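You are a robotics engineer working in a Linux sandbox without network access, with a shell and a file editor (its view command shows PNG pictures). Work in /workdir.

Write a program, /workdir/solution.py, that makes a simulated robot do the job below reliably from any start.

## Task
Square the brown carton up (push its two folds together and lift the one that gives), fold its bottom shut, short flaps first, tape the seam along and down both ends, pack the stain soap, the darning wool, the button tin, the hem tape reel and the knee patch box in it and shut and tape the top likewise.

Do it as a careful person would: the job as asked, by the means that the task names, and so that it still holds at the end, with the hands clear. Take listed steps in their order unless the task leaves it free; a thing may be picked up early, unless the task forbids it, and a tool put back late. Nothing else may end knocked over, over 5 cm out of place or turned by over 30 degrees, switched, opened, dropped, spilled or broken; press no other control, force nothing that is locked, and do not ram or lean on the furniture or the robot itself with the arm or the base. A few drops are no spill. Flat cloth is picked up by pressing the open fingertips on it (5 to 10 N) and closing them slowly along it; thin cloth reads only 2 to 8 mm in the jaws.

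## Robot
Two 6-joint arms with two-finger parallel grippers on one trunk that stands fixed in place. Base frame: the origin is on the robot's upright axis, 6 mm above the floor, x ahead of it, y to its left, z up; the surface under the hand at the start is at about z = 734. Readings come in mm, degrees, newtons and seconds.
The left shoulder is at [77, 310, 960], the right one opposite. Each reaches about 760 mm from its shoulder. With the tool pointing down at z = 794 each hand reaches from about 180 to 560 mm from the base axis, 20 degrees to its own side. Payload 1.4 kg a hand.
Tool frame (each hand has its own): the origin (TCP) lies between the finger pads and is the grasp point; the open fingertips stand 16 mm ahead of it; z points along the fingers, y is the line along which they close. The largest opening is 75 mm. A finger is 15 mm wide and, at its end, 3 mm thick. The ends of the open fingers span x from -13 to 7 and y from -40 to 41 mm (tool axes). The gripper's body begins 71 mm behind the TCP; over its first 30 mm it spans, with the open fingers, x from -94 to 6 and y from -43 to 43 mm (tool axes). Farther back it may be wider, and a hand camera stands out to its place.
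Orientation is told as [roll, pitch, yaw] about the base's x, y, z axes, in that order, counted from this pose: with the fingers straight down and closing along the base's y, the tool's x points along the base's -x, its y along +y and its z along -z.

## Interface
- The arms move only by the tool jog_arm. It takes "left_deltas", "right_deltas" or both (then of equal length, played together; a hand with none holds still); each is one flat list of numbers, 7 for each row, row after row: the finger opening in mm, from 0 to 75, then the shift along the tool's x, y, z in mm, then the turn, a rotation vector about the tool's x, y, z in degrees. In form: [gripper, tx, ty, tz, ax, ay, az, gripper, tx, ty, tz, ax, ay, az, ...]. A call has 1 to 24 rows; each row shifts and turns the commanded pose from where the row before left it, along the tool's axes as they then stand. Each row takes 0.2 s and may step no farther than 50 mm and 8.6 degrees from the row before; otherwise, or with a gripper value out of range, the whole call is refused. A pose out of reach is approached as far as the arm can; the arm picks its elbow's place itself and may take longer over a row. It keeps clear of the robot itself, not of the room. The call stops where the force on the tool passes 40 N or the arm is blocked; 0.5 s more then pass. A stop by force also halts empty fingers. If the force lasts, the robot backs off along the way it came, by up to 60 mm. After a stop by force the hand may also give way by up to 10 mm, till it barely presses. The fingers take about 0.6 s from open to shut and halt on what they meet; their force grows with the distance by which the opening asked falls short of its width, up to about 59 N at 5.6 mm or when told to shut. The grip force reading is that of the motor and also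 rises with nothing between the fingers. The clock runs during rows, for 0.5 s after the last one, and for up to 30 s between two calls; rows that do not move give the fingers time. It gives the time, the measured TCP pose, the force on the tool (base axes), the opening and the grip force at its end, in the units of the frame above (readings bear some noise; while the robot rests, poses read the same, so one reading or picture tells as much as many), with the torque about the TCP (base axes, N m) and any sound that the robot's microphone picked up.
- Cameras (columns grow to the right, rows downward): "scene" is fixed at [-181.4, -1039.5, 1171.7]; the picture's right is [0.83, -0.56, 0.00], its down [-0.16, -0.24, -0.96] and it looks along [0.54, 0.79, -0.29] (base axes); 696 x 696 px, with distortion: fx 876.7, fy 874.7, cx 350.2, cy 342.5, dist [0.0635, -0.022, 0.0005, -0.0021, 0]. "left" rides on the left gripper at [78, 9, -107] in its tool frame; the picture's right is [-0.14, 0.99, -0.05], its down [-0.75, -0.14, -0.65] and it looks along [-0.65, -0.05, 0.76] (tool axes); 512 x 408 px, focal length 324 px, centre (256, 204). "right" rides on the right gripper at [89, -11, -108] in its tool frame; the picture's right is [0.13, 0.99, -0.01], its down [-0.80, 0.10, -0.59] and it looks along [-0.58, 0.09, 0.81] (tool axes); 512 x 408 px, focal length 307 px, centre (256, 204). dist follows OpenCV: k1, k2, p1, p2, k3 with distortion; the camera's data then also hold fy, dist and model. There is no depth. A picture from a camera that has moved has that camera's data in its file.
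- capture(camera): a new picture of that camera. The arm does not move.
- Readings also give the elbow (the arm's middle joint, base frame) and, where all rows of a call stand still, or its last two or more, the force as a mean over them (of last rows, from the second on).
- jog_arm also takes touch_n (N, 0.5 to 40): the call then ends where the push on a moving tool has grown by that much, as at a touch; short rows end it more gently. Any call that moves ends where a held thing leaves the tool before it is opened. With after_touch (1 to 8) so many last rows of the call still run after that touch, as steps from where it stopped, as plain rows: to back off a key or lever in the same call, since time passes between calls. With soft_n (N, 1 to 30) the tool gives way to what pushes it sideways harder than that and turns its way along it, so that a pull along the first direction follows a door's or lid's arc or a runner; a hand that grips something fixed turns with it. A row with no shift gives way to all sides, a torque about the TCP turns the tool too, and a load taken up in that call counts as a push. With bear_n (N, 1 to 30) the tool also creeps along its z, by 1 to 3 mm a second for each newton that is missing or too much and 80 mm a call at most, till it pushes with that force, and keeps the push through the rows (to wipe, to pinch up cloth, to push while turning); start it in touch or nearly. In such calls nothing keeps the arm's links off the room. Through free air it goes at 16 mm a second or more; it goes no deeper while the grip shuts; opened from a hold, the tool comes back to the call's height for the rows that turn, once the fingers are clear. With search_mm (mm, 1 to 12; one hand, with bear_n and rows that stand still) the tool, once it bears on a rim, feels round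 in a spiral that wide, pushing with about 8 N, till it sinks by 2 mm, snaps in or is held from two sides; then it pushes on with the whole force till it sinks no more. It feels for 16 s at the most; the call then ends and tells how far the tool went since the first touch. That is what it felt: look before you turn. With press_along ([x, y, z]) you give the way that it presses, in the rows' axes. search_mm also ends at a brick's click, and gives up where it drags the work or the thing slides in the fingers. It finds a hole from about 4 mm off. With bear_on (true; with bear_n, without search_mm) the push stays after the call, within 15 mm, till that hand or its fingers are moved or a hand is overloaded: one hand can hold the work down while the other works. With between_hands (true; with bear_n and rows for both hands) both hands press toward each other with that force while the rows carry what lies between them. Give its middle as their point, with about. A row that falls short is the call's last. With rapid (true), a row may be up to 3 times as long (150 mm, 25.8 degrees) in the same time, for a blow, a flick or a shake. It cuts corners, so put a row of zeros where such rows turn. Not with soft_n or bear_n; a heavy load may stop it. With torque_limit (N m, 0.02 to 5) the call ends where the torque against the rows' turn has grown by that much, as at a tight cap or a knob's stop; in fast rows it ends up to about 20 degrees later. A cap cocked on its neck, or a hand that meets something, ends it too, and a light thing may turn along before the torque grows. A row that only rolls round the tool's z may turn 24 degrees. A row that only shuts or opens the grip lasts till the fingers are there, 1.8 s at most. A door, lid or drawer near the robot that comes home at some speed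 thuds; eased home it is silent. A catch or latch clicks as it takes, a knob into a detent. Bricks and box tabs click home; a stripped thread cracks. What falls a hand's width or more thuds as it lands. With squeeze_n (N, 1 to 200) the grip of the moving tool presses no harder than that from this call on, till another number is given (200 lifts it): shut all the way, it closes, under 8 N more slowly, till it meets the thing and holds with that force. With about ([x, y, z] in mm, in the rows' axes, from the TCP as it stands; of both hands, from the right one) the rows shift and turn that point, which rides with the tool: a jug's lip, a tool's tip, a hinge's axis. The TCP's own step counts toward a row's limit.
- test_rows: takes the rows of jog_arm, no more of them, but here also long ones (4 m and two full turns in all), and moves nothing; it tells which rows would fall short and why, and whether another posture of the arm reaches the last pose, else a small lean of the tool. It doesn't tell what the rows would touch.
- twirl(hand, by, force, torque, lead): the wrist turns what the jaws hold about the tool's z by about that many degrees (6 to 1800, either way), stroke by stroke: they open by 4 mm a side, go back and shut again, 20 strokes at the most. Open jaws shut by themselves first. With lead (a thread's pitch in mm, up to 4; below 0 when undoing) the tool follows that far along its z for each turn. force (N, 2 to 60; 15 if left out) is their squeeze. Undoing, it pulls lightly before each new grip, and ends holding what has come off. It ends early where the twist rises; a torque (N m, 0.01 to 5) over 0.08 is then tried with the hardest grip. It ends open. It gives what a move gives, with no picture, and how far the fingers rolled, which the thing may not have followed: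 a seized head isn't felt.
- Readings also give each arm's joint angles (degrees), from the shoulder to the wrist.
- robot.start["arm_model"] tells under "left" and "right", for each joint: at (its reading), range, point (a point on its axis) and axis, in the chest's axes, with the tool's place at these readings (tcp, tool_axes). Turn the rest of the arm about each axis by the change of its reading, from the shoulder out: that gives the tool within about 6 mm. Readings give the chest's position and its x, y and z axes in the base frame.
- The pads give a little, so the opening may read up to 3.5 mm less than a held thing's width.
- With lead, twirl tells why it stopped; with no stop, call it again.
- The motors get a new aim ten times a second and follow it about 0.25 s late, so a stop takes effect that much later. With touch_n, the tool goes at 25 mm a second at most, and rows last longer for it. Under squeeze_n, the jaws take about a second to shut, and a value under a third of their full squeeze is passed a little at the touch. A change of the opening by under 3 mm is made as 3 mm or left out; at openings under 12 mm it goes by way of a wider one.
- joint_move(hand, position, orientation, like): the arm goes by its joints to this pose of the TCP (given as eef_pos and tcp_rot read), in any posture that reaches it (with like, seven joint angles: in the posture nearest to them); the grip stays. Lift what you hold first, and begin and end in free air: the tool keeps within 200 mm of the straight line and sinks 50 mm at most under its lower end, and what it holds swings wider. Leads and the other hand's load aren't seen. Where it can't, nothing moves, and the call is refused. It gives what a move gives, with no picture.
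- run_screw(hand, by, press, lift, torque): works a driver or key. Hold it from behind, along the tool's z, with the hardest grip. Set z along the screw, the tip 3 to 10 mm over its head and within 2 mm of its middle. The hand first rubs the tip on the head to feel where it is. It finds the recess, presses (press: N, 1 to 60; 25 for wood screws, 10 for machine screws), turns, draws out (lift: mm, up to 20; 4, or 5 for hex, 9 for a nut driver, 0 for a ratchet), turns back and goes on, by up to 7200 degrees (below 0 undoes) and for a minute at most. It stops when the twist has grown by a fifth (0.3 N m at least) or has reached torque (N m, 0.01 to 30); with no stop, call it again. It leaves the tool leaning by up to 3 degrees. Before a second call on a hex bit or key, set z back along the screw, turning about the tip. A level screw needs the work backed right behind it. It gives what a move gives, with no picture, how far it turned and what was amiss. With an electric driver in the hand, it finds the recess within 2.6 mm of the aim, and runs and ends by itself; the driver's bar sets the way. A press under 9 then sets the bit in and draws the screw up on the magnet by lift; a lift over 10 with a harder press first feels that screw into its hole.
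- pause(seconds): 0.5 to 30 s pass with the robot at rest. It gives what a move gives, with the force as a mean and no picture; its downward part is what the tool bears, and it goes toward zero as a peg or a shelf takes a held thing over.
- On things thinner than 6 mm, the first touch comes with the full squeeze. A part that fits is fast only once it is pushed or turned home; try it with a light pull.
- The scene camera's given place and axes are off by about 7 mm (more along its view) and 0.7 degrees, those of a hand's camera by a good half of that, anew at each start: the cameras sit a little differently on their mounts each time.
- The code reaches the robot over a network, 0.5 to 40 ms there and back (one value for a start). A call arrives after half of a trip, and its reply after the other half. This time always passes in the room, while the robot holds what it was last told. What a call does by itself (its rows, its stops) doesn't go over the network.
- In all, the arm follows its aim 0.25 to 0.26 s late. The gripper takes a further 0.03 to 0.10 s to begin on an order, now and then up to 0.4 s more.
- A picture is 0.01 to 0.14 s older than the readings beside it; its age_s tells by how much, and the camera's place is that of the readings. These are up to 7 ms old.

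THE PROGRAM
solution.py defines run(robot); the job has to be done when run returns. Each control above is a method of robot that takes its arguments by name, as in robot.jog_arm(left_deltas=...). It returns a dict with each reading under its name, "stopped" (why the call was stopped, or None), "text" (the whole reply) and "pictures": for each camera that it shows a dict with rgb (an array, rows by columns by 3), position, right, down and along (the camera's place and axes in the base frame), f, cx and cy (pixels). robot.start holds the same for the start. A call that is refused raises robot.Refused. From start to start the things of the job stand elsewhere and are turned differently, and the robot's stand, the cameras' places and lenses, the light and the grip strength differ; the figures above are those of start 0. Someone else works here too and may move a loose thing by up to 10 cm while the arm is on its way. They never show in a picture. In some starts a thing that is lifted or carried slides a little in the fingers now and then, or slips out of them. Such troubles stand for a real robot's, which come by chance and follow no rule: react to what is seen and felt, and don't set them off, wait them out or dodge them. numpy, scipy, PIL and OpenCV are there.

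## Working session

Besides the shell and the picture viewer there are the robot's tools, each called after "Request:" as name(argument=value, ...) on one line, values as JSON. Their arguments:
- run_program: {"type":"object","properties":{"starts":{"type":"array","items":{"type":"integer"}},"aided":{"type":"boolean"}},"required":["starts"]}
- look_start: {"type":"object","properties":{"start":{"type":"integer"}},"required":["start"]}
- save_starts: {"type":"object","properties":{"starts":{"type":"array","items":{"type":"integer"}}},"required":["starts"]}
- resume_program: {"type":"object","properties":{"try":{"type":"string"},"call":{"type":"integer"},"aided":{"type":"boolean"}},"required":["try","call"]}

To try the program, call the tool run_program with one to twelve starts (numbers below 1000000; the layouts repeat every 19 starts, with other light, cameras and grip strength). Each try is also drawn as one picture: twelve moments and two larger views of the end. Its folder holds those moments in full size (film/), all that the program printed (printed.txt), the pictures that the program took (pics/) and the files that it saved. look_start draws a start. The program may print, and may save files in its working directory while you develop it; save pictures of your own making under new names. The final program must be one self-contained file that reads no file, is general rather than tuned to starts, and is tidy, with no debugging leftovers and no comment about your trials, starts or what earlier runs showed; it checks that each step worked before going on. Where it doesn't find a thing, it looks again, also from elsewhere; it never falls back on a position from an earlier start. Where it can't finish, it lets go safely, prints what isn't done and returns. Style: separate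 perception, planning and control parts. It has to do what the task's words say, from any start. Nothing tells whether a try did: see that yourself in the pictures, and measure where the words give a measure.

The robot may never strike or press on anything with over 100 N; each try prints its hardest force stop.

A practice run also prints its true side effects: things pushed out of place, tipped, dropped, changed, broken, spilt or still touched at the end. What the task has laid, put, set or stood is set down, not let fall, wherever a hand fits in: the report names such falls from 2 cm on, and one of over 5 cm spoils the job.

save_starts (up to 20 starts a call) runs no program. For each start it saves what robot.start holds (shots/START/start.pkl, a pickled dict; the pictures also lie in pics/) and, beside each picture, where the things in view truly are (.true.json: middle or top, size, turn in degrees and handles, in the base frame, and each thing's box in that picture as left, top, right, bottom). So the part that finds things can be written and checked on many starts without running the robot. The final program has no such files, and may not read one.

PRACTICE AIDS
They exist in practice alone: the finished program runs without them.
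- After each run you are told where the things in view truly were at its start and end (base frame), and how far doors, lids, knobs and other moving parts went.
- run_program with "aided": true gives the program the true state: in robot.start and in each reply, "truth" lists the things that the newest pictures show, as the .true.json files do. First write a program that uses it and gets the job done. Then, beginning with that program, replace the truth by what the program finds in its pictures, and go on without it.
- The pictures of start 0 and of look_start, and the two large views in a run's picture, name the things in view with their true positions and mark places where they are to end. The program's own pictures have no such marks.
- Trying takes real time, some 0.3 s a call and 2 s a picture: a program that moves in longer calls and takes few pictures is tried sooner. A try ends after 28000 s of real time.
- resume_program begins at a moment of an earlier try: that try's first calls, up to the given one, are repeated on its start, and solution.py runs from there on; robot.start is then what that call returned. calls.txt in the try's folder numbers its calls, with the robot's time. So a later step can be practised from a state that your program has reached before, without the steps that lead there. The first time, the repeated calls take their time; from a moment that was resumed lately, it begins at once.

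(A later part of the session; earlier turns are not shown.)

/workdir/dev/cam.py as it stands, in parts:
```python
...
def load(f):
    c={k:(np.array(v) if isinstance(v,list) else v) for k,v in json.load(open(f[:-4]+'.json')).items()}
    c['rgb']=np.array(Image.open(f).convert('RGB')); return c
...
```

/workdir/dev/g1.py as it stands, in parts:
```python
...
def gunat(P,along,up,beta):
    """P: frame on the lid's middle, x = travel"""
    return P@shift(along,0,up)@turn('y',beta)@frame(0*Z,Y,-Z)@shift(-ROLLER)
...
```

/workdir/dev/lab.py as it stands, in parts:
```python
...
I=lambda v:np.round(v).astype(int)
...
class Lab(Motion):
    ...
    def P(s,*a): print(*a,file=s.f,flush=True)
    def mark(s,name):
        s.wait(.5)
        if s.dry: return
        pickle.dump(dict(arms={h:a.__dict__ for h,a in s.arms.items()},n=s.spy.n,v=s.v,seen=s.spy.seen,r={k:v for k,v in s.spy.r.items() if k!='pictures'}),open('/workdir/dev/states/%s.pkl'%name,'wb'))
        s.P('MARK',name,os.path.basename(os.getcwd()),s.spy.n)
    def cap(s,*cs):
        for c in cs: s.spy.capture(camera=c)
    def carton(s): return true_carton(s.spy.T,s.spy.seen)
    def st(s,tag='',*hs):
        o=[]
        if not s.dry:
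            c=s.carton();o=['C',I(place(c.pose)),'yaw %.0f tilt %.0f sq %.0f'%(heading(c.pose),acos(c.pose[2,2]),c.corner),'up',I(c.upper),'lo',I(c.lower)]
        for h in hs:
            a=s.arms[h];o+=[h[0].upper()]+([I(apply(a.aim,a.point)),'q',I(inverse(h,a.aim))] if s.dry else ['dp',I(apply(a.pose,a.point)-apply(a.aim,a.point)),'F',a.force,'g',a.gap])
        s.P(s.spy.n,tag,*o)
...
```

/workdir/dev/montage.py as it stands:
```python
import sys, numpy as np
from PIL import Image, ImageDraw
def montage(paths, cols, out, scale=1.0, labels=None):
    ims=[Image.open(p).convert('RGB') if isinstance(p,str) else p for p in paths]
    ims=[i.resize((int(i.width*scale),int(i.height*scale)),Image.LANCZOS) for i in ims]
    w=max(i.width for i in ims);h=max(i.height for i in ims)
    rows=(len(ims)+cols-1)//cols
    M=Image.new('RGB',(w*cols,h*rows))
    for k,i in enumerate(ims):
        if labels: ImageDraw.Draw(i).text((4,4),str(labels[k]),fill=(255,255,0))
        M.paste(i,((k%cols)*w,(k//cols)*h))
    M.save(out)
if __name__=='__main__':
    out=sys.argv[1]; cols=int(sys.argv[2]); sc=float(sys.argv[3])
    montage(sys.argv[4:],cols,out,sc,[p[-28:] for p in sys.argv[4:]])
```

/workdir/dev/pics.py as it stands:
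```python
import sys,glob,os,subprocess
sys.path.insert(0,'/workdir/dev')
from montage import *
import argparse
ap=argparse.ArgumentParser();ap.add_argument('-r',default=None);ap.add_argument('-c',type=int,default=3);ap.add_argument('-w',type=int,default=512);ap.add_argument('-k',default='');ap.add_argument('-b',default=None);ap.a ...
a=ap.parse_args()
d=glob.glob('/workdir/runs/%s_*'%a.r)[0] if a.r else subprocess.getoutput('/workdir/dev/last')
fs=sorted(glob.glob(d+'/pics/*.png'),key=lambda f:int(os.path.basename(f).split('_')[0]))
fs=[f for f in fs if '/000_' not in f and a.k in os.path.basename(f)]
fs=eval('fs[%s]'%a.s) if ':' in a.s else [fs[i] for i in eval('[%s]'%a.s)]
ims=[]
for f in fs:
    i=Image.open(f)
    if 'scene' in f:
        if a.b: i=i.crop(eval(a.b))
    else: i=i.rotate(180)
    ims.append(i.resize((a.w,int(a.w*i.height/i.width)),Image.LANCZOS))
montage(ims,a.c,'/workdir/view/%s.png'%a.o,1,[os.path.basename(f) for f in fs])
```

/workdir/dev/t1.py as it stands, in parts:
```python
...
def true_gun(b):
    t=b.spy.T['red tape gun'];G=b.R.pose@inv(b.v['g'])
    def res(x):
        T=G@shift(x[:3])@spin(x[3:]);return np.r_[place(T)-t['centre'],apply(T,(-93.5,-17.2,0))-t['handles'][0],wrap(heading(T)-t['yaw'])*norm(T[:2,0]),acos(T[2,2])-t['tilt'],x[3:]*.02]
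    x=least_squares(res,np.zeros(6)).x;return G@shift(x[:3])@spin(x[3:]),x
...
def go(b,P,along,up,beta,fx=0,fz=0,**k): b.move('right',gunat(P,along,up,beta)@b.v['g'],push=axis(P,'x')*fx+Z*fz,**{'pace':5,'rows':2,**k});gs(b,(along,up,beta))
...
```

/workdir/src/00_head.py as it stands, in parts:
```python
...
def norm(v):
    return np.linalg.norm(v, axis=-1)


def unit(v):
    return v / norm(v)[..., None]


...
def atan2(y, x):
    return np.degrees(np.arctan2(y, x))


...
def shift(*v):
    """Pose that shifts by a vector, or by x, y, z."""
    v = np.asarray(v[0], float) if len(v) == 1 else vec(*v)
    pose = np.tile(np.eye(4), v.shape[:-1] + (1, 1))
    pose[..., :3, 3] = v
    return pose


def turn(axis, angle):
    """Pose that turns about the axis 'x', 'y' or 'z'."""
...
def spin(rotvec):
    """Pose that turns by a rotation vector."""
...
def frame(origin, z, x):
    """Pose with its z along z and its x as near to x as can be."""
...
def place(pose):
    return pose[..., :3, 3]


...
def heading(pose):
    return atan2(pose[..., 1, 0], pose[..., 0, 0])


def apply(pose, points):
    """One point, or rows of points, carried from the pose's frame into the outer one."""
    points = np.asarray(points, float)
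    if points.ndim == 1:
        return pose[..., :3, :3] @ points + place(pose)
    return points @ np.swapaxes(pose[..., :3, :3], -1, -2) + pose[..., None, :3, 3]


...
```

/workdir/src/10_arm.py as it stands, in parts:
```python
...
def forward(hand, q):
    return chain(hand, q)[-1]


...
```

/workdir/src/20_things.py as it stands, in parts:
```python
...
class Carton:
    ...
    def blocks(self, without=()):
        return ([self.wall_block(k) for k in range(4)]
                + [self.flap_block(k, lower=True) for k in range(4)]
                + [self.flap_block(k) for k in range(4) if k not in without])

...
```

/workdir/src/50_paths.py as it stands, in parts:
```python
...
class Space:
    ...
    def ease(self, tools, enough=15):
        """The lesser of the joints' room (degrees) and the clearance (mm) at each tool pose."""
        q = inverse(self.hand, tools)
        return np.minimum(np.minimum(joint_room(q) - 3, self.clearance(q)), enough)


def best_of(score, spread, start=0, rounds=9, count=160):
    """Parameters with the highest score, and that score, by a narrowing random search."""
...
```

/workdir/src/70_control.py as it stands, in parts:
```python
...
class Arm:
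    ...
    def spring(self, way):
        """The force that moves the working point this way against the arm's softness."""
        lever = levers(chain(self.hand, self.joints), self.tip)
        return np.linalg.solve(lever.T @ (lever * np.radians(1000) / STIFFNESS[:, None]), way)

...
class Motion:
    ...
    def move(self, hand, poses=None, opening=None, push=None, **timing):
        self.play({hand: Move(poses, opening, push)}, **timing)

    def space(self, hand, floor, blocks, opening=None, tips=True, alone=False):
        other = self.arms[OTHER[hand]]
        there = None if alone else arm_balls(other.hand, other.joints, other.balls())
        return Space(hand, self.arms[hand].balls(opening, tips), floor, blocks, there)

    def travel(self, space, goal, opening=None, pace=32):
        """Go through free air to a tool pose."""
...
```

View /workdir/view/a.png

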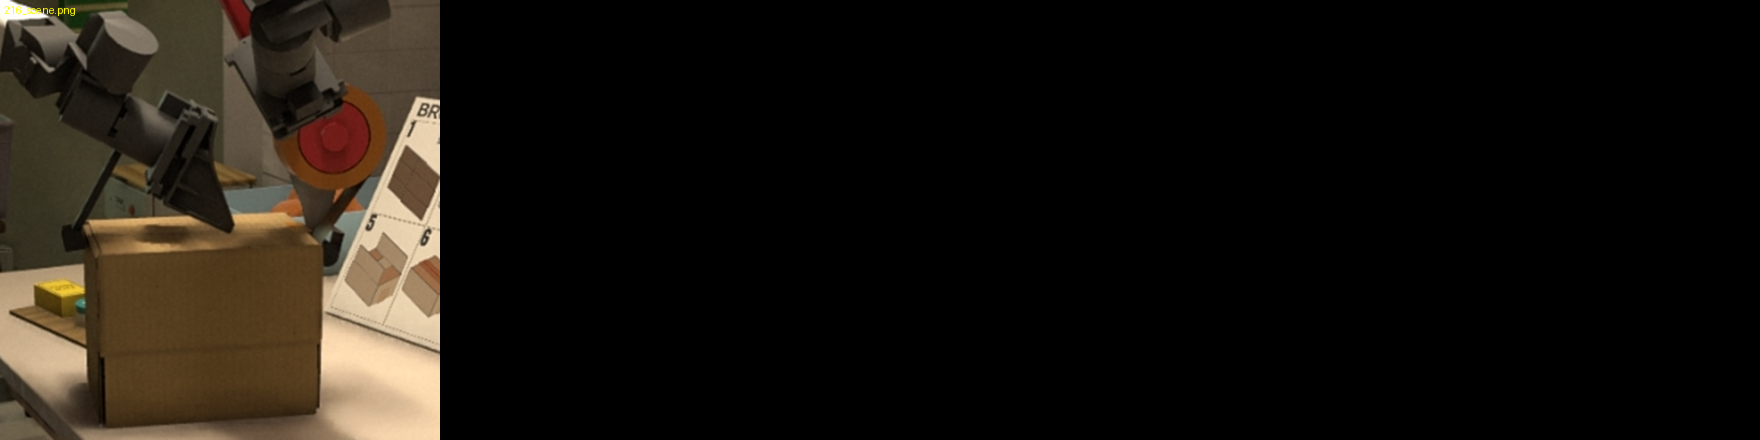

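```bash
cd /workdir; ls runs/037_start7 runs/037_start7/film; python3 - <<'E'
from PIL import Image
import glob
print([(f[-20:],Image.open(f).size) for f in sorted(glob.glob('runs/037_start7/film/*'))][-4:],Image.open('runs/037_start7/film.png').size)
E
```

```text
runs/037_start7:
calls.txt
film
film.png
log.txt
pics
printed.txt
solution.py

runs/037_start7/film:
00_320s.png
01_320s.png
02_338s.png
03_338s.png
04_338s.png
05_338s.png
06_338s.png
07_338s.png
08_338s.png
09_338s.png
10_354s.png
11_354s.png
[('rt7/film/08_338s.png', (640, 400)), ('rt7/film/09_338s.png', (640, 400)), ('rt7/film/10_354s.png', (640, 400)), ('rt7/film/11_354s.png', (640, 400))] (1280, 1000)
```

View /workdir/runs/037_start7/film.png

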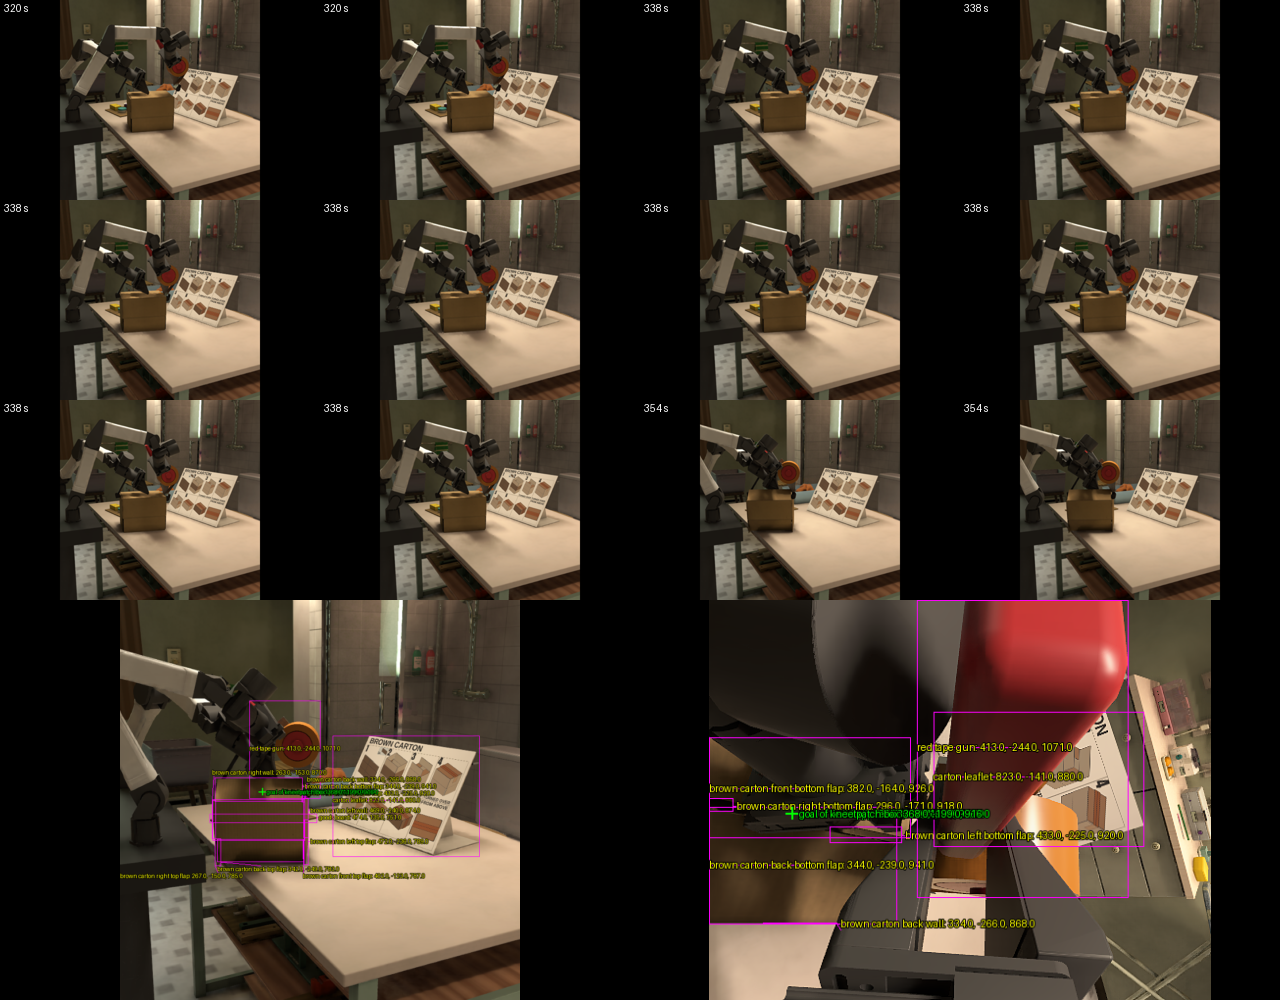

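```bash
cd /workdir; cat > dev/t2.py <<'E'
from t1 import *
END=113.5;RR=12;W=END+RR
def gs(b,tag):
    if b.dry: return b.st(tag,'right')
    c=b.carton();P=lid(c);o=[]
    if 'red tape gun' in b.spy.T: G,x=true_gun(b);M=inv(P)@G;o=['rol',I(apply(M,ROLLER)),'b%.0f'%atan2(-M[0,0],-M[2,0]),'slip %.0f'%norm(x[3:])]
    b.P(b.spy.n,tag,I(apply(inv(b.v['P']),place(P)))[:2],'%.0f'%heading(P),I(c.upper[1::2]),*o,'F',P[:3,:3].T@b.R.force-4.8*Z)
def roll(b,P,way,v):
    arm=b.R;R=P[:3,:3]
    for along,up,beta,press,pull in way:
        n=Z if up>5 else X*np.sign(along);F=R@((v['T']*vec(cos(pull),0,sin(pull)) if pull is not None else 0)-press*n)
        b.move('right',gunat(P,along,up,beta)@b.v['g'],push=F+v['x'],pace=5,rows=2)
        m=R.T@arm.miss;m=m-n*(m@n)*(press>0);v['x']=.85*v['x']+.6*arm.spring(R@m);v['x']*=min(1,3/norm(v['x']));gs(b,'%.0f,%.0f'%(along,up))
def aside(b,P,along=-40,y=58):
    h='left';c=b.carton();a=b.L;b.move(h,shift(20*Z)@a.aim,push=0*Z,rows=4)
    T=shift(apply(P,(along,-y,0)))@turn('z',-65)@turn('y',90+40)@shift(-TIP);b.move(h,shift(25*Z)@T,0);b.move(h,T,pace=5);b.move(h,push=-20*Z,rows=4);b.st('aside',h)
def run(robot):
    b=Lab(robot,'ready');G,x=true_gun(b);b.v['g']=inv(G)@b.R.pose;b.R.point=apply(inv(b.v['g']),ROLLER);P=b.v['P']=lid(b.carton());b.R.load=(b.R.load[0],4.4)
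    v=b.v['v']=dict(T=2.3,x=np.zeros(3));b.move('left',push=-22*Z)
    roll(b,P,[(-140,-45,15,0,None),(-W,-45,12,1,None),(-W,-45,12,5.5,None),(-W,-35,12,5.5,90),(-W,-22,14,5.5,90),(-W,-10,16,5,90),(-W,5,20,0,90),(-W+5,22,24,0,80),(-108,24,28,0,45),(-103,12,30,2,0),(-100,12,30,8,0),(-85,12,32,9,0),(-70,12,34,9,0),(-70,12,34,9,None)],v);b.cap('scene')
    aside(b,P);roll(b,P,[(s,12,np.interp(s,[-70,100],[34,48]),9,0) for s in(-55,-30,0,30,60,85,100)],v);b.cap('scene');b.mark('t2')
    roll(b,P,[(106,12,50,6,0),(120,12,50,0,0),(134,4,50,0,-30),(136,-8,50,0,-60),(W,-12,50,2,-90),(W,-15,50,5.5,-90),(W,-30,50,5.5,-90),(W,-45,50,5.5,-90)],v);b.cap('scene');b.mark('t3')
    roll(b,P,[(W,-45-(50-be)/3,be,5,-90) for be in(42,34,26,18)],v)
    b.cap('scene');go(b,P,150,-50,18);b.cap('scene');b.mark('t4')
E
python3 dev/lab.py t2 ready | head -20; dev/use t2
```

```text
164 -140,-45 R [ 601 -235  882] q [-11  57 -62  83  59  88]
165 -126,-45 R [ 587 -232  882] q [-11  59 -67  89  59  88]
166 -126,-45 R [ 587 -232  882] q [-11  59 -67  89  59  88]Traceback (most recent call last):
  File "/workdir/dev/lab.py", line 78, in <module>
    import importlib; getattr(importlib.import_module(sys.argv[1]),(sys.argv[3:] or ['run'])[0])(Dry(sys.argv[2]))
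                      ~~~~~~~~~~~~~~~~~~~~~~~~~~~~~~~~~~~~~~~~~~~~~~~~~~~~~~~~~~~~~~~~~~~~~~~~~~^^^^^^^^^^^^^^^^^^
  File "/workdir/dev/t2.py", line 20, in run
    roll(b,P,[(-140,-45,15,0,None),(-W,-45,12,1,None),(-W,-45,12,5.5,None),(-W,-35,12,5.5,90),(-W,-22,14,5.5,90),(-W,-10,16,5,90),(-W,5,20,0,90),(-W+5,22,24,0,80),(-108,24,28,0,45),(-103,12,30,2,0),(-100,12,30,8,0),(-85,12,32,9,0),(-70,12,34,9,0),(-70,12,34,9,None)],v);b.cap('scene')
    ~~~~^^^^^^^^^^^^^^^^^^^^^^^^^^^^^^^^^^^^^^^^^^^^^^^^^^^^^^^^^^^^^^^^^^^^^^^^^^^^^^^^^^^^^^^^^^^^^^^^^^^^^^^^^^^^^^^^^^^^^^^^^^^^^^^^^^^^^^^^^^^^^^^^^^^^^^^^^^^^^^^^^^^^^^^^^^^^^^^^^^^^^^^^^^^^^^^^^^^^^^^^^^^^^^^^^^^^^^^^^^^^^^^^^^^^^^^^^^^^^^^^^^^^^^^^^^^^^^^^^^^^^
  File "/workdir/dev/t2.py", line 12, in roll
    b.move('right',gunat(P,along,up,beta)@b.v['g'],push=F+v['x'],pace=5,rows=2)
    ~~~~~~^^^^^^^^^^^^^^^^^^^^^^^^^^^^^^^^^^^^^^^^^^^^^^^^^^^^^^^^^^^^^^^^^^^^^
  File "/workdir/src/70_control.py", line 135, in move
    self.play({hand: Move(poses, opening, push)}, **timing)
    ~~~~~~~~~^^^^^^^^^^^^^^^^^^^^^^^^^^^^^^^^^^^^^^^^^^^^^^
  File "/workdir/src/70_control.py", line 122, in play
    raise Trouble(f'the {hand} arm cannot reach')
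lab.Trouble: the right arm cannot reach
```

Request:
resume_program(try="035_start7", call=162, aided=true)

```text
start 7: the program crashed; ended at 327 s after 4 calls; force stops 0; side effects: parcel back bottom is still touched; parcel front bottom is still touched; parcel gun is still touched; picture: runs/038_start7/film.png
truly, at the start (base frame, mm): brown carton middle [497.0, -123.0, 749.0], turned -88.0 degrees; stain soap middle [374.0, 167.0, 768.0], turned 13.0 degrees; brown carton inside top [452.0, -125.0, 826.0], turned -88.0 degrees; darning wool middle [472.0, 114.0, 774.0], turned 96.0 degrees; button tin middle [396.0, 86.0, 767.0], turned 166.0 degrees; hem tape reel middle [459.0, 180.0, 768.0], turned -138.0 degrees; knee patch box middle [573.0, 154.0, 765.0], turned 73.0 degrees; brown carton left bottom flap middle [411.0, -91.0, 756.0], turned to 0.0 degrees (shut 90.0, open 0.0); brown carton front bottom flap middle [408.0, -126.0, 749.0], turned to 0.0 degrees (shut 90.0, open 0.0); brown carton left wall middle [495.0, -88.0, 756.0], turned to 2.0 degrees (shut 90.0, open 0.0); brown carton back bottom flap middle [413.0, -276.0, 759.0], turned to 0.0 degrees (shut 90.0, open 0.0); brown carton right bottom flap middle [418.0, -311.0, 752.0], turned to -0.0 degrees (shut 90.0, open 0.0); brown carton back wall middle [502.0, -273.0, 759.0], turned to 178.0 degrees (shut 90.0, open 0.0); brown carton left top flap middle [580.0, -85.0, 756.0], turned to 0.0 degrees (shut 90.0, open 0.0); brown carton front top flap middle [585.0, -120.0, 749.0], turned to 0.0 degrees (shut 90.0, open 0.0); brown carton right wall middle [503.0, -308.0, 752.0], turned to 2.0 degrees (shut 90.0, open 0.0)
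truly, at the end (base frame, mm): brown carton middle [477.0, -135.0, 874.0], turned 170.0 degrees; stain soap middle [374.0, 167.0, 768.0], turned 13.0 degrees; brown carton inside top [463.0, -210.0, 919.0], turned 170.0 degrees; darning wool middle [472.0, 114.0, 774.0], turned 96.0 degrees; button tin middle [396.0, 86.0, 767.0], turned 166.0 degrees; hem tape reel middle [459.0, 180.0, 768.0], turned -138.0 degrees; knee patch box middle [573.0, 154.0, 765.0], turned 73.0 degrees; brown carton front bottom flap middle [470.0, -172.0, 925.0], turned to 90.3 degrees (shut 90.0, open 0.0); brown carton back bottom flap middle [456.0, -248.0, 925.0], turned to 90.3 degrees (shut 90.0, open 0.0); brown carton right bottom flap middle [391.0, -198.0, 921.0], turned to 90.0 degrees (shut 90.0, open 0.0); red tape gun middle [612.0, -236.0, 1008.0], turned -13.0 degrees; brown carton left bottom flap middle [536.0, -223.0, 921.0], turned to 90.0 degrees (shut 90.0, open 0.0); brown carton back wall middle [450.0, -286.0, 874.0], turned to 90.2 degrees (shut 90.0, open 0.0); brown carton right wall middle [353.0, -191.0, 874.0], turned to 89.8 degrees (shut 90.0, open 0.0); brown carton left wall middle [573.0, -230.0, 874.0], turned to 89.8 degrees (shut 90.0, open 0.0); brown carton front top flap middle [477.0, -135.0, 785.0], turned to 0.7 degrees (shut 90.0, open 0.0)
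truly, parts that move: brown carton left bottom flap turns from 90 (shut) to 0 (open) degrees: 0 at the start, 0 to 90 on the way, 90 at the end; brown carton front bottom flap turns from 90 (shut) to 0 (open) degrees: 0 at the start, 0 to 90.3 on the way, 90.3 at the end; brown carton left wall turns from 90 (shut) to 0 (open) degrees: 2 at the start, 2 to 89.8 on the way, 89.8 at the end; brown carton back bottom flap turns from 90 (shut) to 0 (open) degrees: 0 at the start, 0 to 90.3 on the way, 90.3 at the end; brown carton right bottom flap turns from 90 (shut) to 0 (open) degrees: -0 at the start, -0 to 90 on the way, 90 at the end; brown carton back wall turns from 90 (shut) to 0 (open) degrees: 178 at the start, 90.2 to 178 on the way, 90.2 at the end; brown carton left top flap turns from 90 (shut) to 0 (open) degrees: 0 at the start, 0 to 0 on the way, 0 at the end; brown carton front top flap turns from 90 (shut) to 0 (open) degrees: 0 at the start, 0 to 0.7 on the way, 0.7 at the end
Traceback (most recent call last):
  File "/workdir/dev/t2.py", line 20, in run
    roll(b,P,[(-140,-45,15,0,None),(-W,-45,12,1,None),(-W,-45,12,5.5,None),(-W,-35,12,5.5,90),(-W,-22,14,5.5,90),(-W,-10,16,5,90),(-W,5,20,0,90),(-W+5,22,24,0,80),(-108,24,28,0,45),(-103,12,30,2,0),(-100,12,30,8,0),(-85,12,32,9,0),(-70,12,34,9,0),(-70,12,34,9,None)],v);b.cap('scene')
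    ~~~~^^^^^^^^^^^^^^^^^^^^^^^^^^^^^^^^^^^^^^^^^^^^^^^^^^^^^^^^^^^^^^^^^^^^^^^^^^^^^^^^^^^^^^^^^^^^^^^^^^^^^^^^^^^^^^^^^^^^^^^^^^^^^^^^^^^^^^^^^^^^^^^^^^^^^^^^^^^^^^^^^^^^^^^^^^^^^^^^^^^^^^^^^^^^^^^^^^^^^^^^^^^^^^^^^^^^^^^^^^^^^^^^^^^^^^^^^^^^^^^^^^^^^^^^^^^^^^^^^^^^^
  File "/workdir/dev/t2.py", line 12, in roll
    b.move('right',gunat(P,along,up,beta)@b.v['g'],push=F+v['x'],pace=5,rows=2)
    ~~~~~~^^^^^^^^^^^^^^^^^^^^^^^^^^^^^^^^^^^^^^^^^^^^^^^^^^^^^^^^^^^^^^^^^^^^^
  File "/workdir/src/70_control.py", line 135, in move
    self.play({hand: Move(poses, opening, push)}, **timing)
    ~~~~~~~~~^^^^^^^^^^^^^^^^^^^^^^^^^^^^^^^^^^^^^^^^^^^^^^
  File "/workdir/src/70_control.py", line 122, in play
    raise Trouble(f'the {hand} arm cannot reach')
lab.Trouble: the right arm cannot reach
```

```bash
cd /workdir; cat $(dev/last)/log.txt | tr -s ' '; python3 dev/pics.py -b 150,170,450,470 -w 360 -c 5
```

```text
164 -140,-45 [0 0] 170 [90 90] rol [-140 -4 -40] b16 slip 1 F [ 0.2 0.7 -0.2]
165 -126,-45 [0 0] 170 [90 90] rol [-124 -2 -65] b10 slip 2 F [-0.3 0.1 -0.7]
166 -126,-45 [0 0] 170 [90 90] rol [-125 -2 -67] b10 slip 2 F [0.9 0.2 0.8]Traceback (most recent call last):
  File "/workdir/dev/pics.py", line 18, in <module>
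    montage(ims,a.c,'/workdir/view/%s.png'%a.o,1,[os.path.basename(f) for f in fs])
    ~~~~~~~^^^^^^^^^^^^^^^^^^^^^^^^^^^^^^^^^^^^^^^^^^^^^^^^^^^^^^^^^^^^^^^^^^^^^^^^
  File "/workdir/dev/montage.py", line 6, in montage
    w=max(i.width for i in ims);h=max(i.height for i in ims)
ValueError: max() iterable argument is empty
```

```bash
cd /workdir; sed -i 's/(-140,-45,15,0,None),(-W,-45,12,1,None),(-W,-45,12,5.5,None),(-W,-35,12,5.5,90),(-W,-22,14,5.5,90),(-W,-10,16,5,90),(-W,5,20,0,90),(-W+5,22,24,0,80)/(-140,-36,20,0,None),(-W,-36,19,1,None),(-W,-36,19,5.5,None),(-W,-28,19,5.5,90),(-W,-20,20,5.5,90),(-W,-10,21,5,90),(-W,5,23,0,90),(-W+5,22,26,0,80)/' dev/t2.py; python3 dev/lab.py t2 ready | tail -22
```

```text
177 -70,12 R [ 532 -223  939] q [-12   9   6  44  60  88]
182 aside L [ 513 -160  927] q [-41  53 -41  30 -18  16]
183 -55,12 R [ 517 -220  939] q [-12   4  12  41  60  87]
184 -30,12 R [ 493 -216  939] q [-12  -3  21  38  60  87]
185 0,12 R [ 463 -210  939] q [-12 -12  30  36  60  87]
186 30,12 R [ 434 -205  939] q [-13 -21  38  35  61  86]
187 60,12 R [ 404 -200  939] q [-13 -31  45  36  61  86]
188 85,12 R [ 380 -196  939] q [-14 -40  50  38  62  85]
189 100,12 R [ 365 -193  939] q [-14 -45  52  41  62  84]
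192 106,12 R [ 359 -192  939] q [-15 -49  55  41  63  84]
193 120,12 R [ 345 -190  939] q [-15 -53  55  45  63  83]
194 134,4 R [ 331 -187  931] q [-16 -57  57  48  64  81]
195 136,-8 R [ 329 -187  919] q [-16 -58  60  47  64  81]
196 126,-12 R [ 340 -189  915] q [-16 -56  61  42  63  82]
197 126,-15 R [ 340 -189  912] q [-16 -56  62  42  63  82]
198 126,-30 R [ 340 -189  897] q [-16 -56  65  39  63  82]
199 126,-45 R [ 340 -189  882] q [-16 -57  69  36  63  82]
202 126,-48 R [ 340 -189  879] q [-15 -45  61  39  62  83]
203 126,-50 R [ 340 -189  876] q [-14 -35  54  43  61  84]
204 126,-53 R [ 340 -189  874] q [-13 -25  46  48  60  85]
205 126,-56 R [ 340 -189  871] q [-13 -15  38  54  60  85]
207 (150, -50, 18) R [ 316 -184  877] q [-13 -21  41  58  60  85]
```

Request:
resume_program(try="035_start7", call=162, aided=true)

```text
start 7: the program ran to its end; ended at 382 s after 47 calls; force stops 0; side effects: parcel front bottom is still touched; parcel gun is still touched; picture: runs/039_start7/film.png
truly, at the start (base frame, mm): brown carton middle [497.0, -123.0, 749.0], turned -88.0 degrees; stain soap middle [374.0, 167.0, 768.0], turned 13.0 degrees; brown carton inside top [452.0, -125.0, 826.0], turned -88.0 degrees; darning wool middle [472.0, 114.0, 774.0], turned 96.0 degrees; button tin middle [396.0, 86.0, 767.0], turned 166.0 degrees; hem tape reel middle [459.0, 180.0, 768.0], turned -138.0 degrees; knee patch box middle [573.0, 154.0, 765.0], turned 73.0 degrees; brown carton left bottom flap middle [411.0, -91.0, 756.0], turned to 0.0 degrees (shut 90.0, open 0.0); brown carton front bottom flap middle [408.0, -126.0, 749.0], turned to 0.0 degrees (shut 90.0, open 0.0); brown carton left wall middle [495.0, -88.0, 756.0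], turned to 2.0 degrees (shut 90.0, open 0.0); brown carton back bottom flap middle [413.0, -276.0, 759.0], turned to 0.0 degrees (shut 90.0, open 0.0); brown carton right bottom flap middle [418.0, -311.0, 752.0], turned to -0.0 degrees (shut 90.0, open 0.0); brown carton back wall middle [502.0, -273.0, 759.0], turned to 178.0 degrees (shut 90.0, open 0.0); brown carton left top flap middle [580.0, -85.0, 756.0], turned to 0.0 degrees (shut 90.0, open 0.0); brown carton front top flap middle [585.0, -120.0, 749.0], turned to 0.0 degrees (shut 90.0, open 0.0); brown carton right wall middle [503.0, -308.0, 752.0], turned to 2.0 degrees (shut 90.0, open 0.0)
truly, at the end (base frame, mm): stain soap middle [374.0, 167.0, 768.0], turned 13.0 degrees; brown carton inside top [466.0, -207.0, 919.0], turned 171.0 degrees; darning wool middle [472.0, 114.0, 774.0], turned 96.0 degrees; button tin middle [396.0, 86.0, 767.0], turned 166.0 degrees; hem tape reel middle [459.0, 180.0, 768.0], turned -138.0 degrees; brown carton front bottom flap middle [472.0, -169.0, 925.0], turned to 90.3 degrees (shut 90.0, open 0.0); red tape gun middle [318.0, -183.0, 1024.0], turned -12.0 degrees; brown carton back bottom flap middle [459.0, -246.0, 925.0], turned to 90.3 degrees (shut 90.0, open 0.0); brown carton right bottom flap middle [393.0, -196.0, 921.0], turned to 90.0 degrees (shut 90.0, open 0.0); brown carton left wall middle [576.0, -226.0, 874.0], turned to 89.8 degrees (shut 90.0, open 0.0); brown carton front top flap middle [478.0, -134.0, 785.0], turned to 3.1 degrees (shut 90.0, open 0.0); brown carton back wall middle [453.0, -283.0, 874.0], turned to 90.1 degrees (shut 90.0, open 0.0); brown carton right wall middle [355.0, -190.0, 874.0], turned to 89.9 degrees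 (shut 90.0, open 0.0); brown carton left top flap middle [575.0, -226.0, 789.0], turned to 1.3 degrees (shut 90.0, open 0.0); brown carton right top flap middle [356.0, -189.0, 789.0], turned to 0.2 degrees (shut 90.0, open 0.0); brown carton back top flap middle [453.0, -284.0, 785.0], turned to -1.2 degrees (shut 90.0, open 0.0)
truly, parts that move: brown carton left bottom flap turns from 90 (shut) to 0 (open) degrees: 0 at the start, 0 to 90.2 on the way, 90 at the end; brown carton front bottom flap turns from 90 (shut) to 0 (open) degrees: 0 at the start, 0 to 90.3 on the way, 90.3 at the end; brown carton left wall turns from 90 (shut) to 0 (open) degrees: 2 at the start, 2 to 89.9 on the way, 89.8 at the end; brown carton back bottom flap turns from 90 (shut) to 0 (open) degrees: 0 at the start, 0 to 90.3 on the way, 90.3 at the end; brown carton right bottom flap turns from 90 (shut) to 0 (open) degrees: -0 at the start, -0 to 90.2 on the way, 90 at the end; brown carton back wall turns from 90 (shut) to 0 (open) degrees: 178 at the start, 90.1 to 178 on the way, 90.1 at the end; brown carton left top flap turns from 90 (shut) to 0 (open) degrees: 0 at the start, 0 to 1.3 on the way, 1.3 at the end; brown carton front top flap turns from 90 (shut) to 0 (open) degrees: 0 at the start, 0 to 3.8 on the way, 3.1 at the end
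```

```bash
cd /workdir; cat $(dev/last)/log.txt | tr -s ' '; python3 dev/pics.py -b 150,170,450,470 -w 360 -c 5
```

```text
164 -140,-36 [0 0] 170 [90 90] rol [-136 -4 -31] b20 slip 1 F [0.2 1.1 0.4]
165 -126,-36 [0 0] 170 [90 90] rol [-128 -2 -47] b18 slip 1 F [1.4 1.2 0.3]
166 -126,-36 [1 0] 170 [90 90] rol [-128 -2 -47] b19 slip 1 F [6.2 1.8 1.5]
 # 167 ['heard: rip']
167 -126,-28 [1 0] 170 [90 90] rol [-126 3 -26] b18 slip 1 F [5. 0.6 2.5]
 # 168 ['heard: rip']
168 -126,-20 [1 0] 170 [90 90] rol [-125 3 -14] b20 slip 1 F [ 4.7 -0.3 1.2]
169 -126,-10 [1 0] 170 [90 90] rol [-127 3 -10] b21 slip 1 F [ 4.1 -1.1 0.2]
170 -126,5 [1 0] 170 [90 90] rol [-129 0 6] b23 slip 1 F [-0.3 -0.7 0.2]
171 -120,22 [1 0] 170 [90 90] rol [-125 0 24] b26 slip 1 F [ 0.3 -0.4 0.3]
172 -108,24 [1 0] 170 [90 90] rol [-98 -2 20] b25 slip 0 F [ 0.1 -0.7 -0.4]
 # 173 ['heard: rip']
173 -103,12 [1 0] 170 [90 90] rol [-91 -3 12] b28 slip 0 F [ 0.3 -0.8 -4.4]
174 -100,12 [1 0] 170 [90 90] rol [-92 -3 12] b28 slip 1 F [ 0.3 -0.8 -10.6]
175 -85,12 [1 0] 170 [90 90] rol [-87 -3 12] b33 slip 1 F [ 1.4 0.4 -10.8]
 # 176 ['heard: rip']
176 -70,12 [1 0] 170 [90 90] rol [-70 -1 12] b34 slip 1 F [ 1.8 1. -9.9]
177 -70,12 [1 0] 170 [90 90] rol [-70 -1 12] b34 slip 1 F [ -0.5 0.8 -10.2]
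 # 180 ['heard: rip']
182 aside C [ 463 -211 874] yaw 170 tilt 0 sq 90 up [90 90 90 90] lo [0 1 1 0] L dp [-4 -1 2] F [ 0.3 0.4 -18.8] g 0.0
 # 183 ['heard: rip']
183 -55,12 [0 0] 170 [90 90] rol [-58 4 12] b36 slip 1 F [ 2.8 1.3 -9. ]
 # 184 ['heard: rip']
184 -30,12 [0 0] 170 [90 90] rol [-31 1 12] b38 slip 1 F [ 2.5 1. -9. ]
 # 185 ['heard: rip']
185 0,12 [0 0] 170 [90 90] rol [-2 -1 12] b40 slip 1 F [ 3.4 2. -7.9]
 # 186 ['heard: rip']
186 30,12 [0 0] 170 [90 90] rol [29 -1 11] b43 slip 1 F [ 5.3 4. -5.5]
 # 187 ['heard: rip, rip']
187 60,12 [0 0] 170 [90 90] rol [60 -1 12] b45 slip 0 F [ 5.8 4.4 -5.1]
 # 188 ['heard: rip']
188 85,12 [0 0] 170 [90 90] rol [86 -1 11] b47 slip 1 F [ 7.8 6.8 -2.4]
 # 189 ['heard: rip']
189 100,12 [0 0] 170 [90 90] rol [99 -1 11] b49 slip 1 F [ 8.2 6.9 -2.5]
MARK t2 039_start7 191
192 106,12 [0 0] 170 [90 90] rol [105 0 12] b51 slip 1 F [ 8. 6.6 -0.2]
193 120,12 [0 0] 170 [90 90] rol [129 -3 1] b48 slip 0 F [5.9 5.9 5.5]
194 134,4 [0 0] 170 [90 90] rol [138 0 -4] b49 slip 1 F [6.2 6.6 5.7]
195 136,-8 [0 0] 170 [90 90] rol [135 0 -14] b50 slip 1 F [8.8 9.8 8.2]
196 126,-12 [0 0] 170 [90 90] rol [127 7 -28] b47 slip 0 F [3.4 6.4 6. ]
 # 197 ['heard: rip']
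197 126,-15 [0 0] 170 [90 90] rol [126 7 -28] b47 slip 0 F [0.8 5.7 5.4]
198 126,-30 [0 0] 170 [90 90] rol [127 4 -40] b48 slip 1 F [ 6.9 11.4 11.9]
 # 199 ['heard: rip']
199 126,-45 [0 0] 170 [90 90] rol [126 3 -53] b48 slip 0 F [ 8.3 12.7 13.3]
MARK t3 039_start7 201
 # 202 ['heard: snap']
202 126,-48 [0 0] 170 [90 90] rol [127 4 -64] b40 slip 1 F [3. 7.8 8.3]
203 126,-50 [ 0 -1] 170 [90 90] rol [130 -3 -56] b33 slip 1 F [-0.3 7. 6. ]
204 126,-53 [-2 -2] 171 [90 90] rol [136 -5 -52] b25 slip 1 F [-4.4 2.5 -0.8]
205 126,-56 [-2 -4] 171 [90 90] rol [142 -7 -48] b16 slip 1 F [-5.9 1.6 -3.9]
207 (150, -50, 18) C [ 466 -208 874] yaw 171 tilt 0 sq 90 up [90 90 90 90] lo [0 1 1 3] R dp [2 3 2] F [-1. -2.9 8.1] g 21.8
 roller [154 0 -53] beta 18 slip [ 4 -3 1 0 0 -1] []
MARK t4 039_start7 209
```

View /workdir/view/a.png

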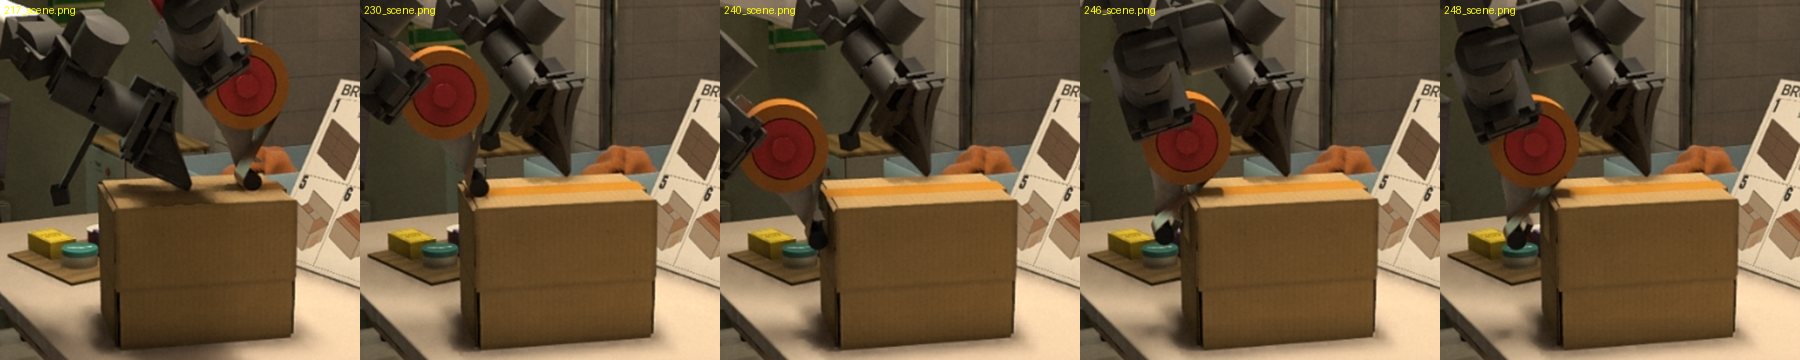

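```bash
cd /workdir
cat > dev/t3.py <<'E'
from t2 import *
CAM={h:None for h in HANDS}
def cam(h):
    p,d,a={'left':((78,9,-107),(-.75,-.14,-.65),(-.65,-.05,.76)),'right':((89,-11,-108),(-.8,.1,-.59),(-.58,.09,.81))}[h]
    return frame(vec(*p),vec(*a),np.cross(d,a))
def look(b,h,at,dirn,dist,blocks):
    sp=b.space(h,b.tz,b.fixed+blocks,75)
    def pose(x): return frame(at,dirn,Y+.01*X)@spin(x[...,:3]*vec(1,1,0))@turn('z',x[...,2])@shift(0,0,-dist-x[...,3])@turn('x',-10)@inv(cam(h))
    x,s=best_of(lambda x:sp.ease(pose(x))-.2*norm(x[:,:2])-.05*abs(x[:,3]),[20,20,120,30]);b.P('look',s,x);b.travel(sp,pose(x),75);b.cap(h)
def put(b):
    T=shift(508,-522,777)@turn('z',-21)@b.v['g'];h='right';b.travel(b.space(h,b.tz,b.fixed+b.carton().blocks(),22),shift(60*Z)@T,pace=20);b.move(h,T,pace=6);b.R.load=(b.R.load[0],0);b.move(h,push=-2*Z,rows=3)
    b.move(h,opening=55,push=0*Z,rows=3);b.R.held=np.zeros((0,4));b.R.point=TIP;b.move(h,shift(80*Z)@T)
def run(robot):
    b=Lab(robot,'t4');b.P(b.R.lag,b.R.slack);b.move('left',shift(40*Z)@b.L.aim,push=0*Z);put(b);b.st();c=b.carton();P=lid(c)
    look(b,'left',apply(P,(-90,0,0)),unit(vec(.2,-.8,-.5)),180,c.blocks())
    b.travel(b.space('left',b.tz,b.fixed+b.carton().blocks()),forward('left',vec(-15,-25,10,70,0,0)))
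    look(b,'right',apply(P,(-100,0,0)),unit(vec(-.3,.6,-.6)),180,c.blocks()+b.gun)
    look(b,'right',apply(P,(0,0,0)),unit(vec(.3,0,-1)),200,c.blocks()+b.gun)
    look(b,'right',apply(P,(113,0,-30)),unit(vec(1,.2,-.7)),180,c.blocks()+b.gun);b.mark('taped')
E
python3 dev/lab.py t3 t4; dev/use t3
```

```text
[-0.8 -1.2 -0.2  0.7  3.4 -2.4] [-0.2 -1.1  1.   1.1 -0.5 -0.8]
217 
look 12.26458089536213 [ -0.1  -0.  128.2  54.4]
look 11.260826550742227 [ -16.1    7.8 -139.3   -2.3]
look 14.988215225718804 [   0.    -0.  -130.9   -0.1]
look 14.959780738560529 [  -0.    -0.  -117.1   -0.6]
```

Request:
resume_program(try="039_start7", call=209, aided=true)

```text
start 7: the program ran to its end; ended at 446 s after 22 calls; force stops 0; side effects: none; picture: runs/040_start7/film.png
truly, at the start (base frame, mm): brown carton middle [497.0, -123.0, 749.0], turned -88.0 degrees; stain soap middle [374.0, 167.0, 768.0], turned 13.0 degrees; brown carton inside top [452.0, -125.0, 826.0], turned -88.0 degrees; darning wool middle [472.0, 114.0, 774.0], turned 96.0 degrees; button tin middle [396.0, 86.0, 767.0], turned 166.0 degrees; hem tape reel middle [459.0, 180.0, 768.0], turned -138.0 degrees; knee patch box middle [573.0, 154.0, 765.0], turned 73.0 degrees; brown carton left bottom flap middle [411.0, -91.0, 756.0], turned to 0.0 degrees (shut 90.0, open 0.0); brown carton front bottom flap middle [408.0, -126.0, 749.0], turned to 0.0 degrees (shut 90.0, open 0.0); brown carton left wall middle [495.0, -88.0, 756.0], turned to 2.0 degrees (shut 90.0, open 0.0); brown carton back bottom flap middle [413.0, -276.0, 759.0], turned to 0.0 degrees (shut 90.0, open 0.0); brown carton right bottom flap middle [418.0, -311.0, 752.0], turned to -0.0 degrees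 (shut 90.0, open 0.0); brown carton back wall middle [502.0, -273.0, 759.0], turned to 178.0 degrees (shut 90.0, open 0.0); brown carton left top flap middle [580.0, -85.0, 756.0], turned to 0.0 degrees (shut 90.0, open 0.0); brown carton front top flap middle [585.0, -120.0, 749.0], turned to 0.0 degrees (shut 90.0, open 0.0); brown carton right wall middle [503.0, -308.0, 752.0], turned to 2.0 degrees (shut 90.0, open 0.0)
truly, at the end (base frame, mm): brown carton middle [478.0, -133.0, 874.0], turned 171.0 degrees; stain soap middle [374.0, 167.0, 768.0], turned 13.0 degrees; brown carton inside top [466.0, -209.0, 919.0], turned 171.0 degrees; darning wool middle [472.0, 114.0, 774.0], turned 96.0 degrees; button tin middle [396.0, 86.0, 767.0], turned 166.0 degrees; hem tape reel middle [459.0, 180.0, 768.0], turned -138.0 degrees; brown carton right wall middle [355.0, -191.0, 874.0], turned to 89.8 degrees (shut 90.0, open 0.0); brown carton right bottom flap middle [393.0, -197.0, 921.0], turned to 90.0 degrees (shut 90.0, open 0.0); brown carton back bottom flap middle [459.0, -247.0, 925.0], turned to 90.3 degrees (shut 90.0, open 0.0); brown carton right top flap middle [355.0, -191.0, 789.0], turned to 0.2 degrees (shut 90.0, open 0.0); brown carton back wall middle [453.0, -285.0, 874.0], turned to 90.2 degrees (shut 90.0, open 0.0); brown carton front bottom flap middle [472.0, -171.0, 925.0], turned to 90.3 degrees (shut 90.0, open 0.0); brown carton back top flap middle [453.0, -285.0, 785.0], turned to -0.7 degrees (shut 90.0, open 0.0); brown carton left bottom flap middle [538.0, -221.0, 921.0], turned to 90.0 degrees (shut 90.0, open 0.0); brown carton front top flap middle [478.0, -134.0, 785.0], turned to 2.0 degrees (shut 90.0, open 0.0); brown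 carton left wall middle [576.0, -227.0, 874.0], turned to 89.8 degrees (shut 90.0, open 0.0)
truly, parts that move: brown carton left bottom flap turns from 90 (shut) to 0 (open) degrees: 0 at the start, 0 to 90.2 on the way, 90 at the end; brown carton front bottom flap turns from 90 (shut) to 0 (open) degrees: 0 at the start, 0 to 90.3 on the way, 90.3 at the end; brown carton left wall turns from 90 (shut) to 0 (open) degrees: 2 at the start, 2 to 89.9 on the way, 89.8 at the end; brown carton back bottom flap turns from 90 (shut) to 0 (open) degrees: 0 at the start, 0 to 90.3 on the way, 90.3 at the end; brown carton right bottom flap turns from 90 (shut) to 0 (open) degrees: -0 at the start, -0 to 90.2 on the way, 90 at the end; brown carton back wall turns from 90 (shut) to 0 (open) degrees: 178 at the start, 90.1 to 178 on the way, 90.2 at the end; brown carton left top flap turns from 90 (shut) to 0 (open) degrees: 0 at the start, 0 to 1.3 on the way, 1.3 at the end; brown carton front top flap turns from 90 (shut) to 0 (open) degrees: 0 at the start, 0 to 3.8 on the way, 2 at the end
```

```bash
cd /workdir; cat $(dev/last)/log.txt | tr -s ' '; python3 dev/pics.py -w 640 -c 2
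```

```text
[-0.8 -1.2 -0.2 0.7 3.4 -2.4] [-0.2 -1.1 1. 1.1 -0.5 -0.8]
218 C [ 466 -209 874] yaw 171 tilt 0 sq 90 up [90 90 90 90] lo [0 1 1 2]
look 12.328002325850768 [ -0. 0.3 127.4 52.2]
look 11.34617986694685 [ -16.9 6.5 -139.2 -0.5]
look 14.982725746383048 [ 0. 0.1 -134.2 0.1]
look 14.971884737094928 [ -0.1 -0.1 -306.5 0. ]
MARK taped 040_start7 231
```

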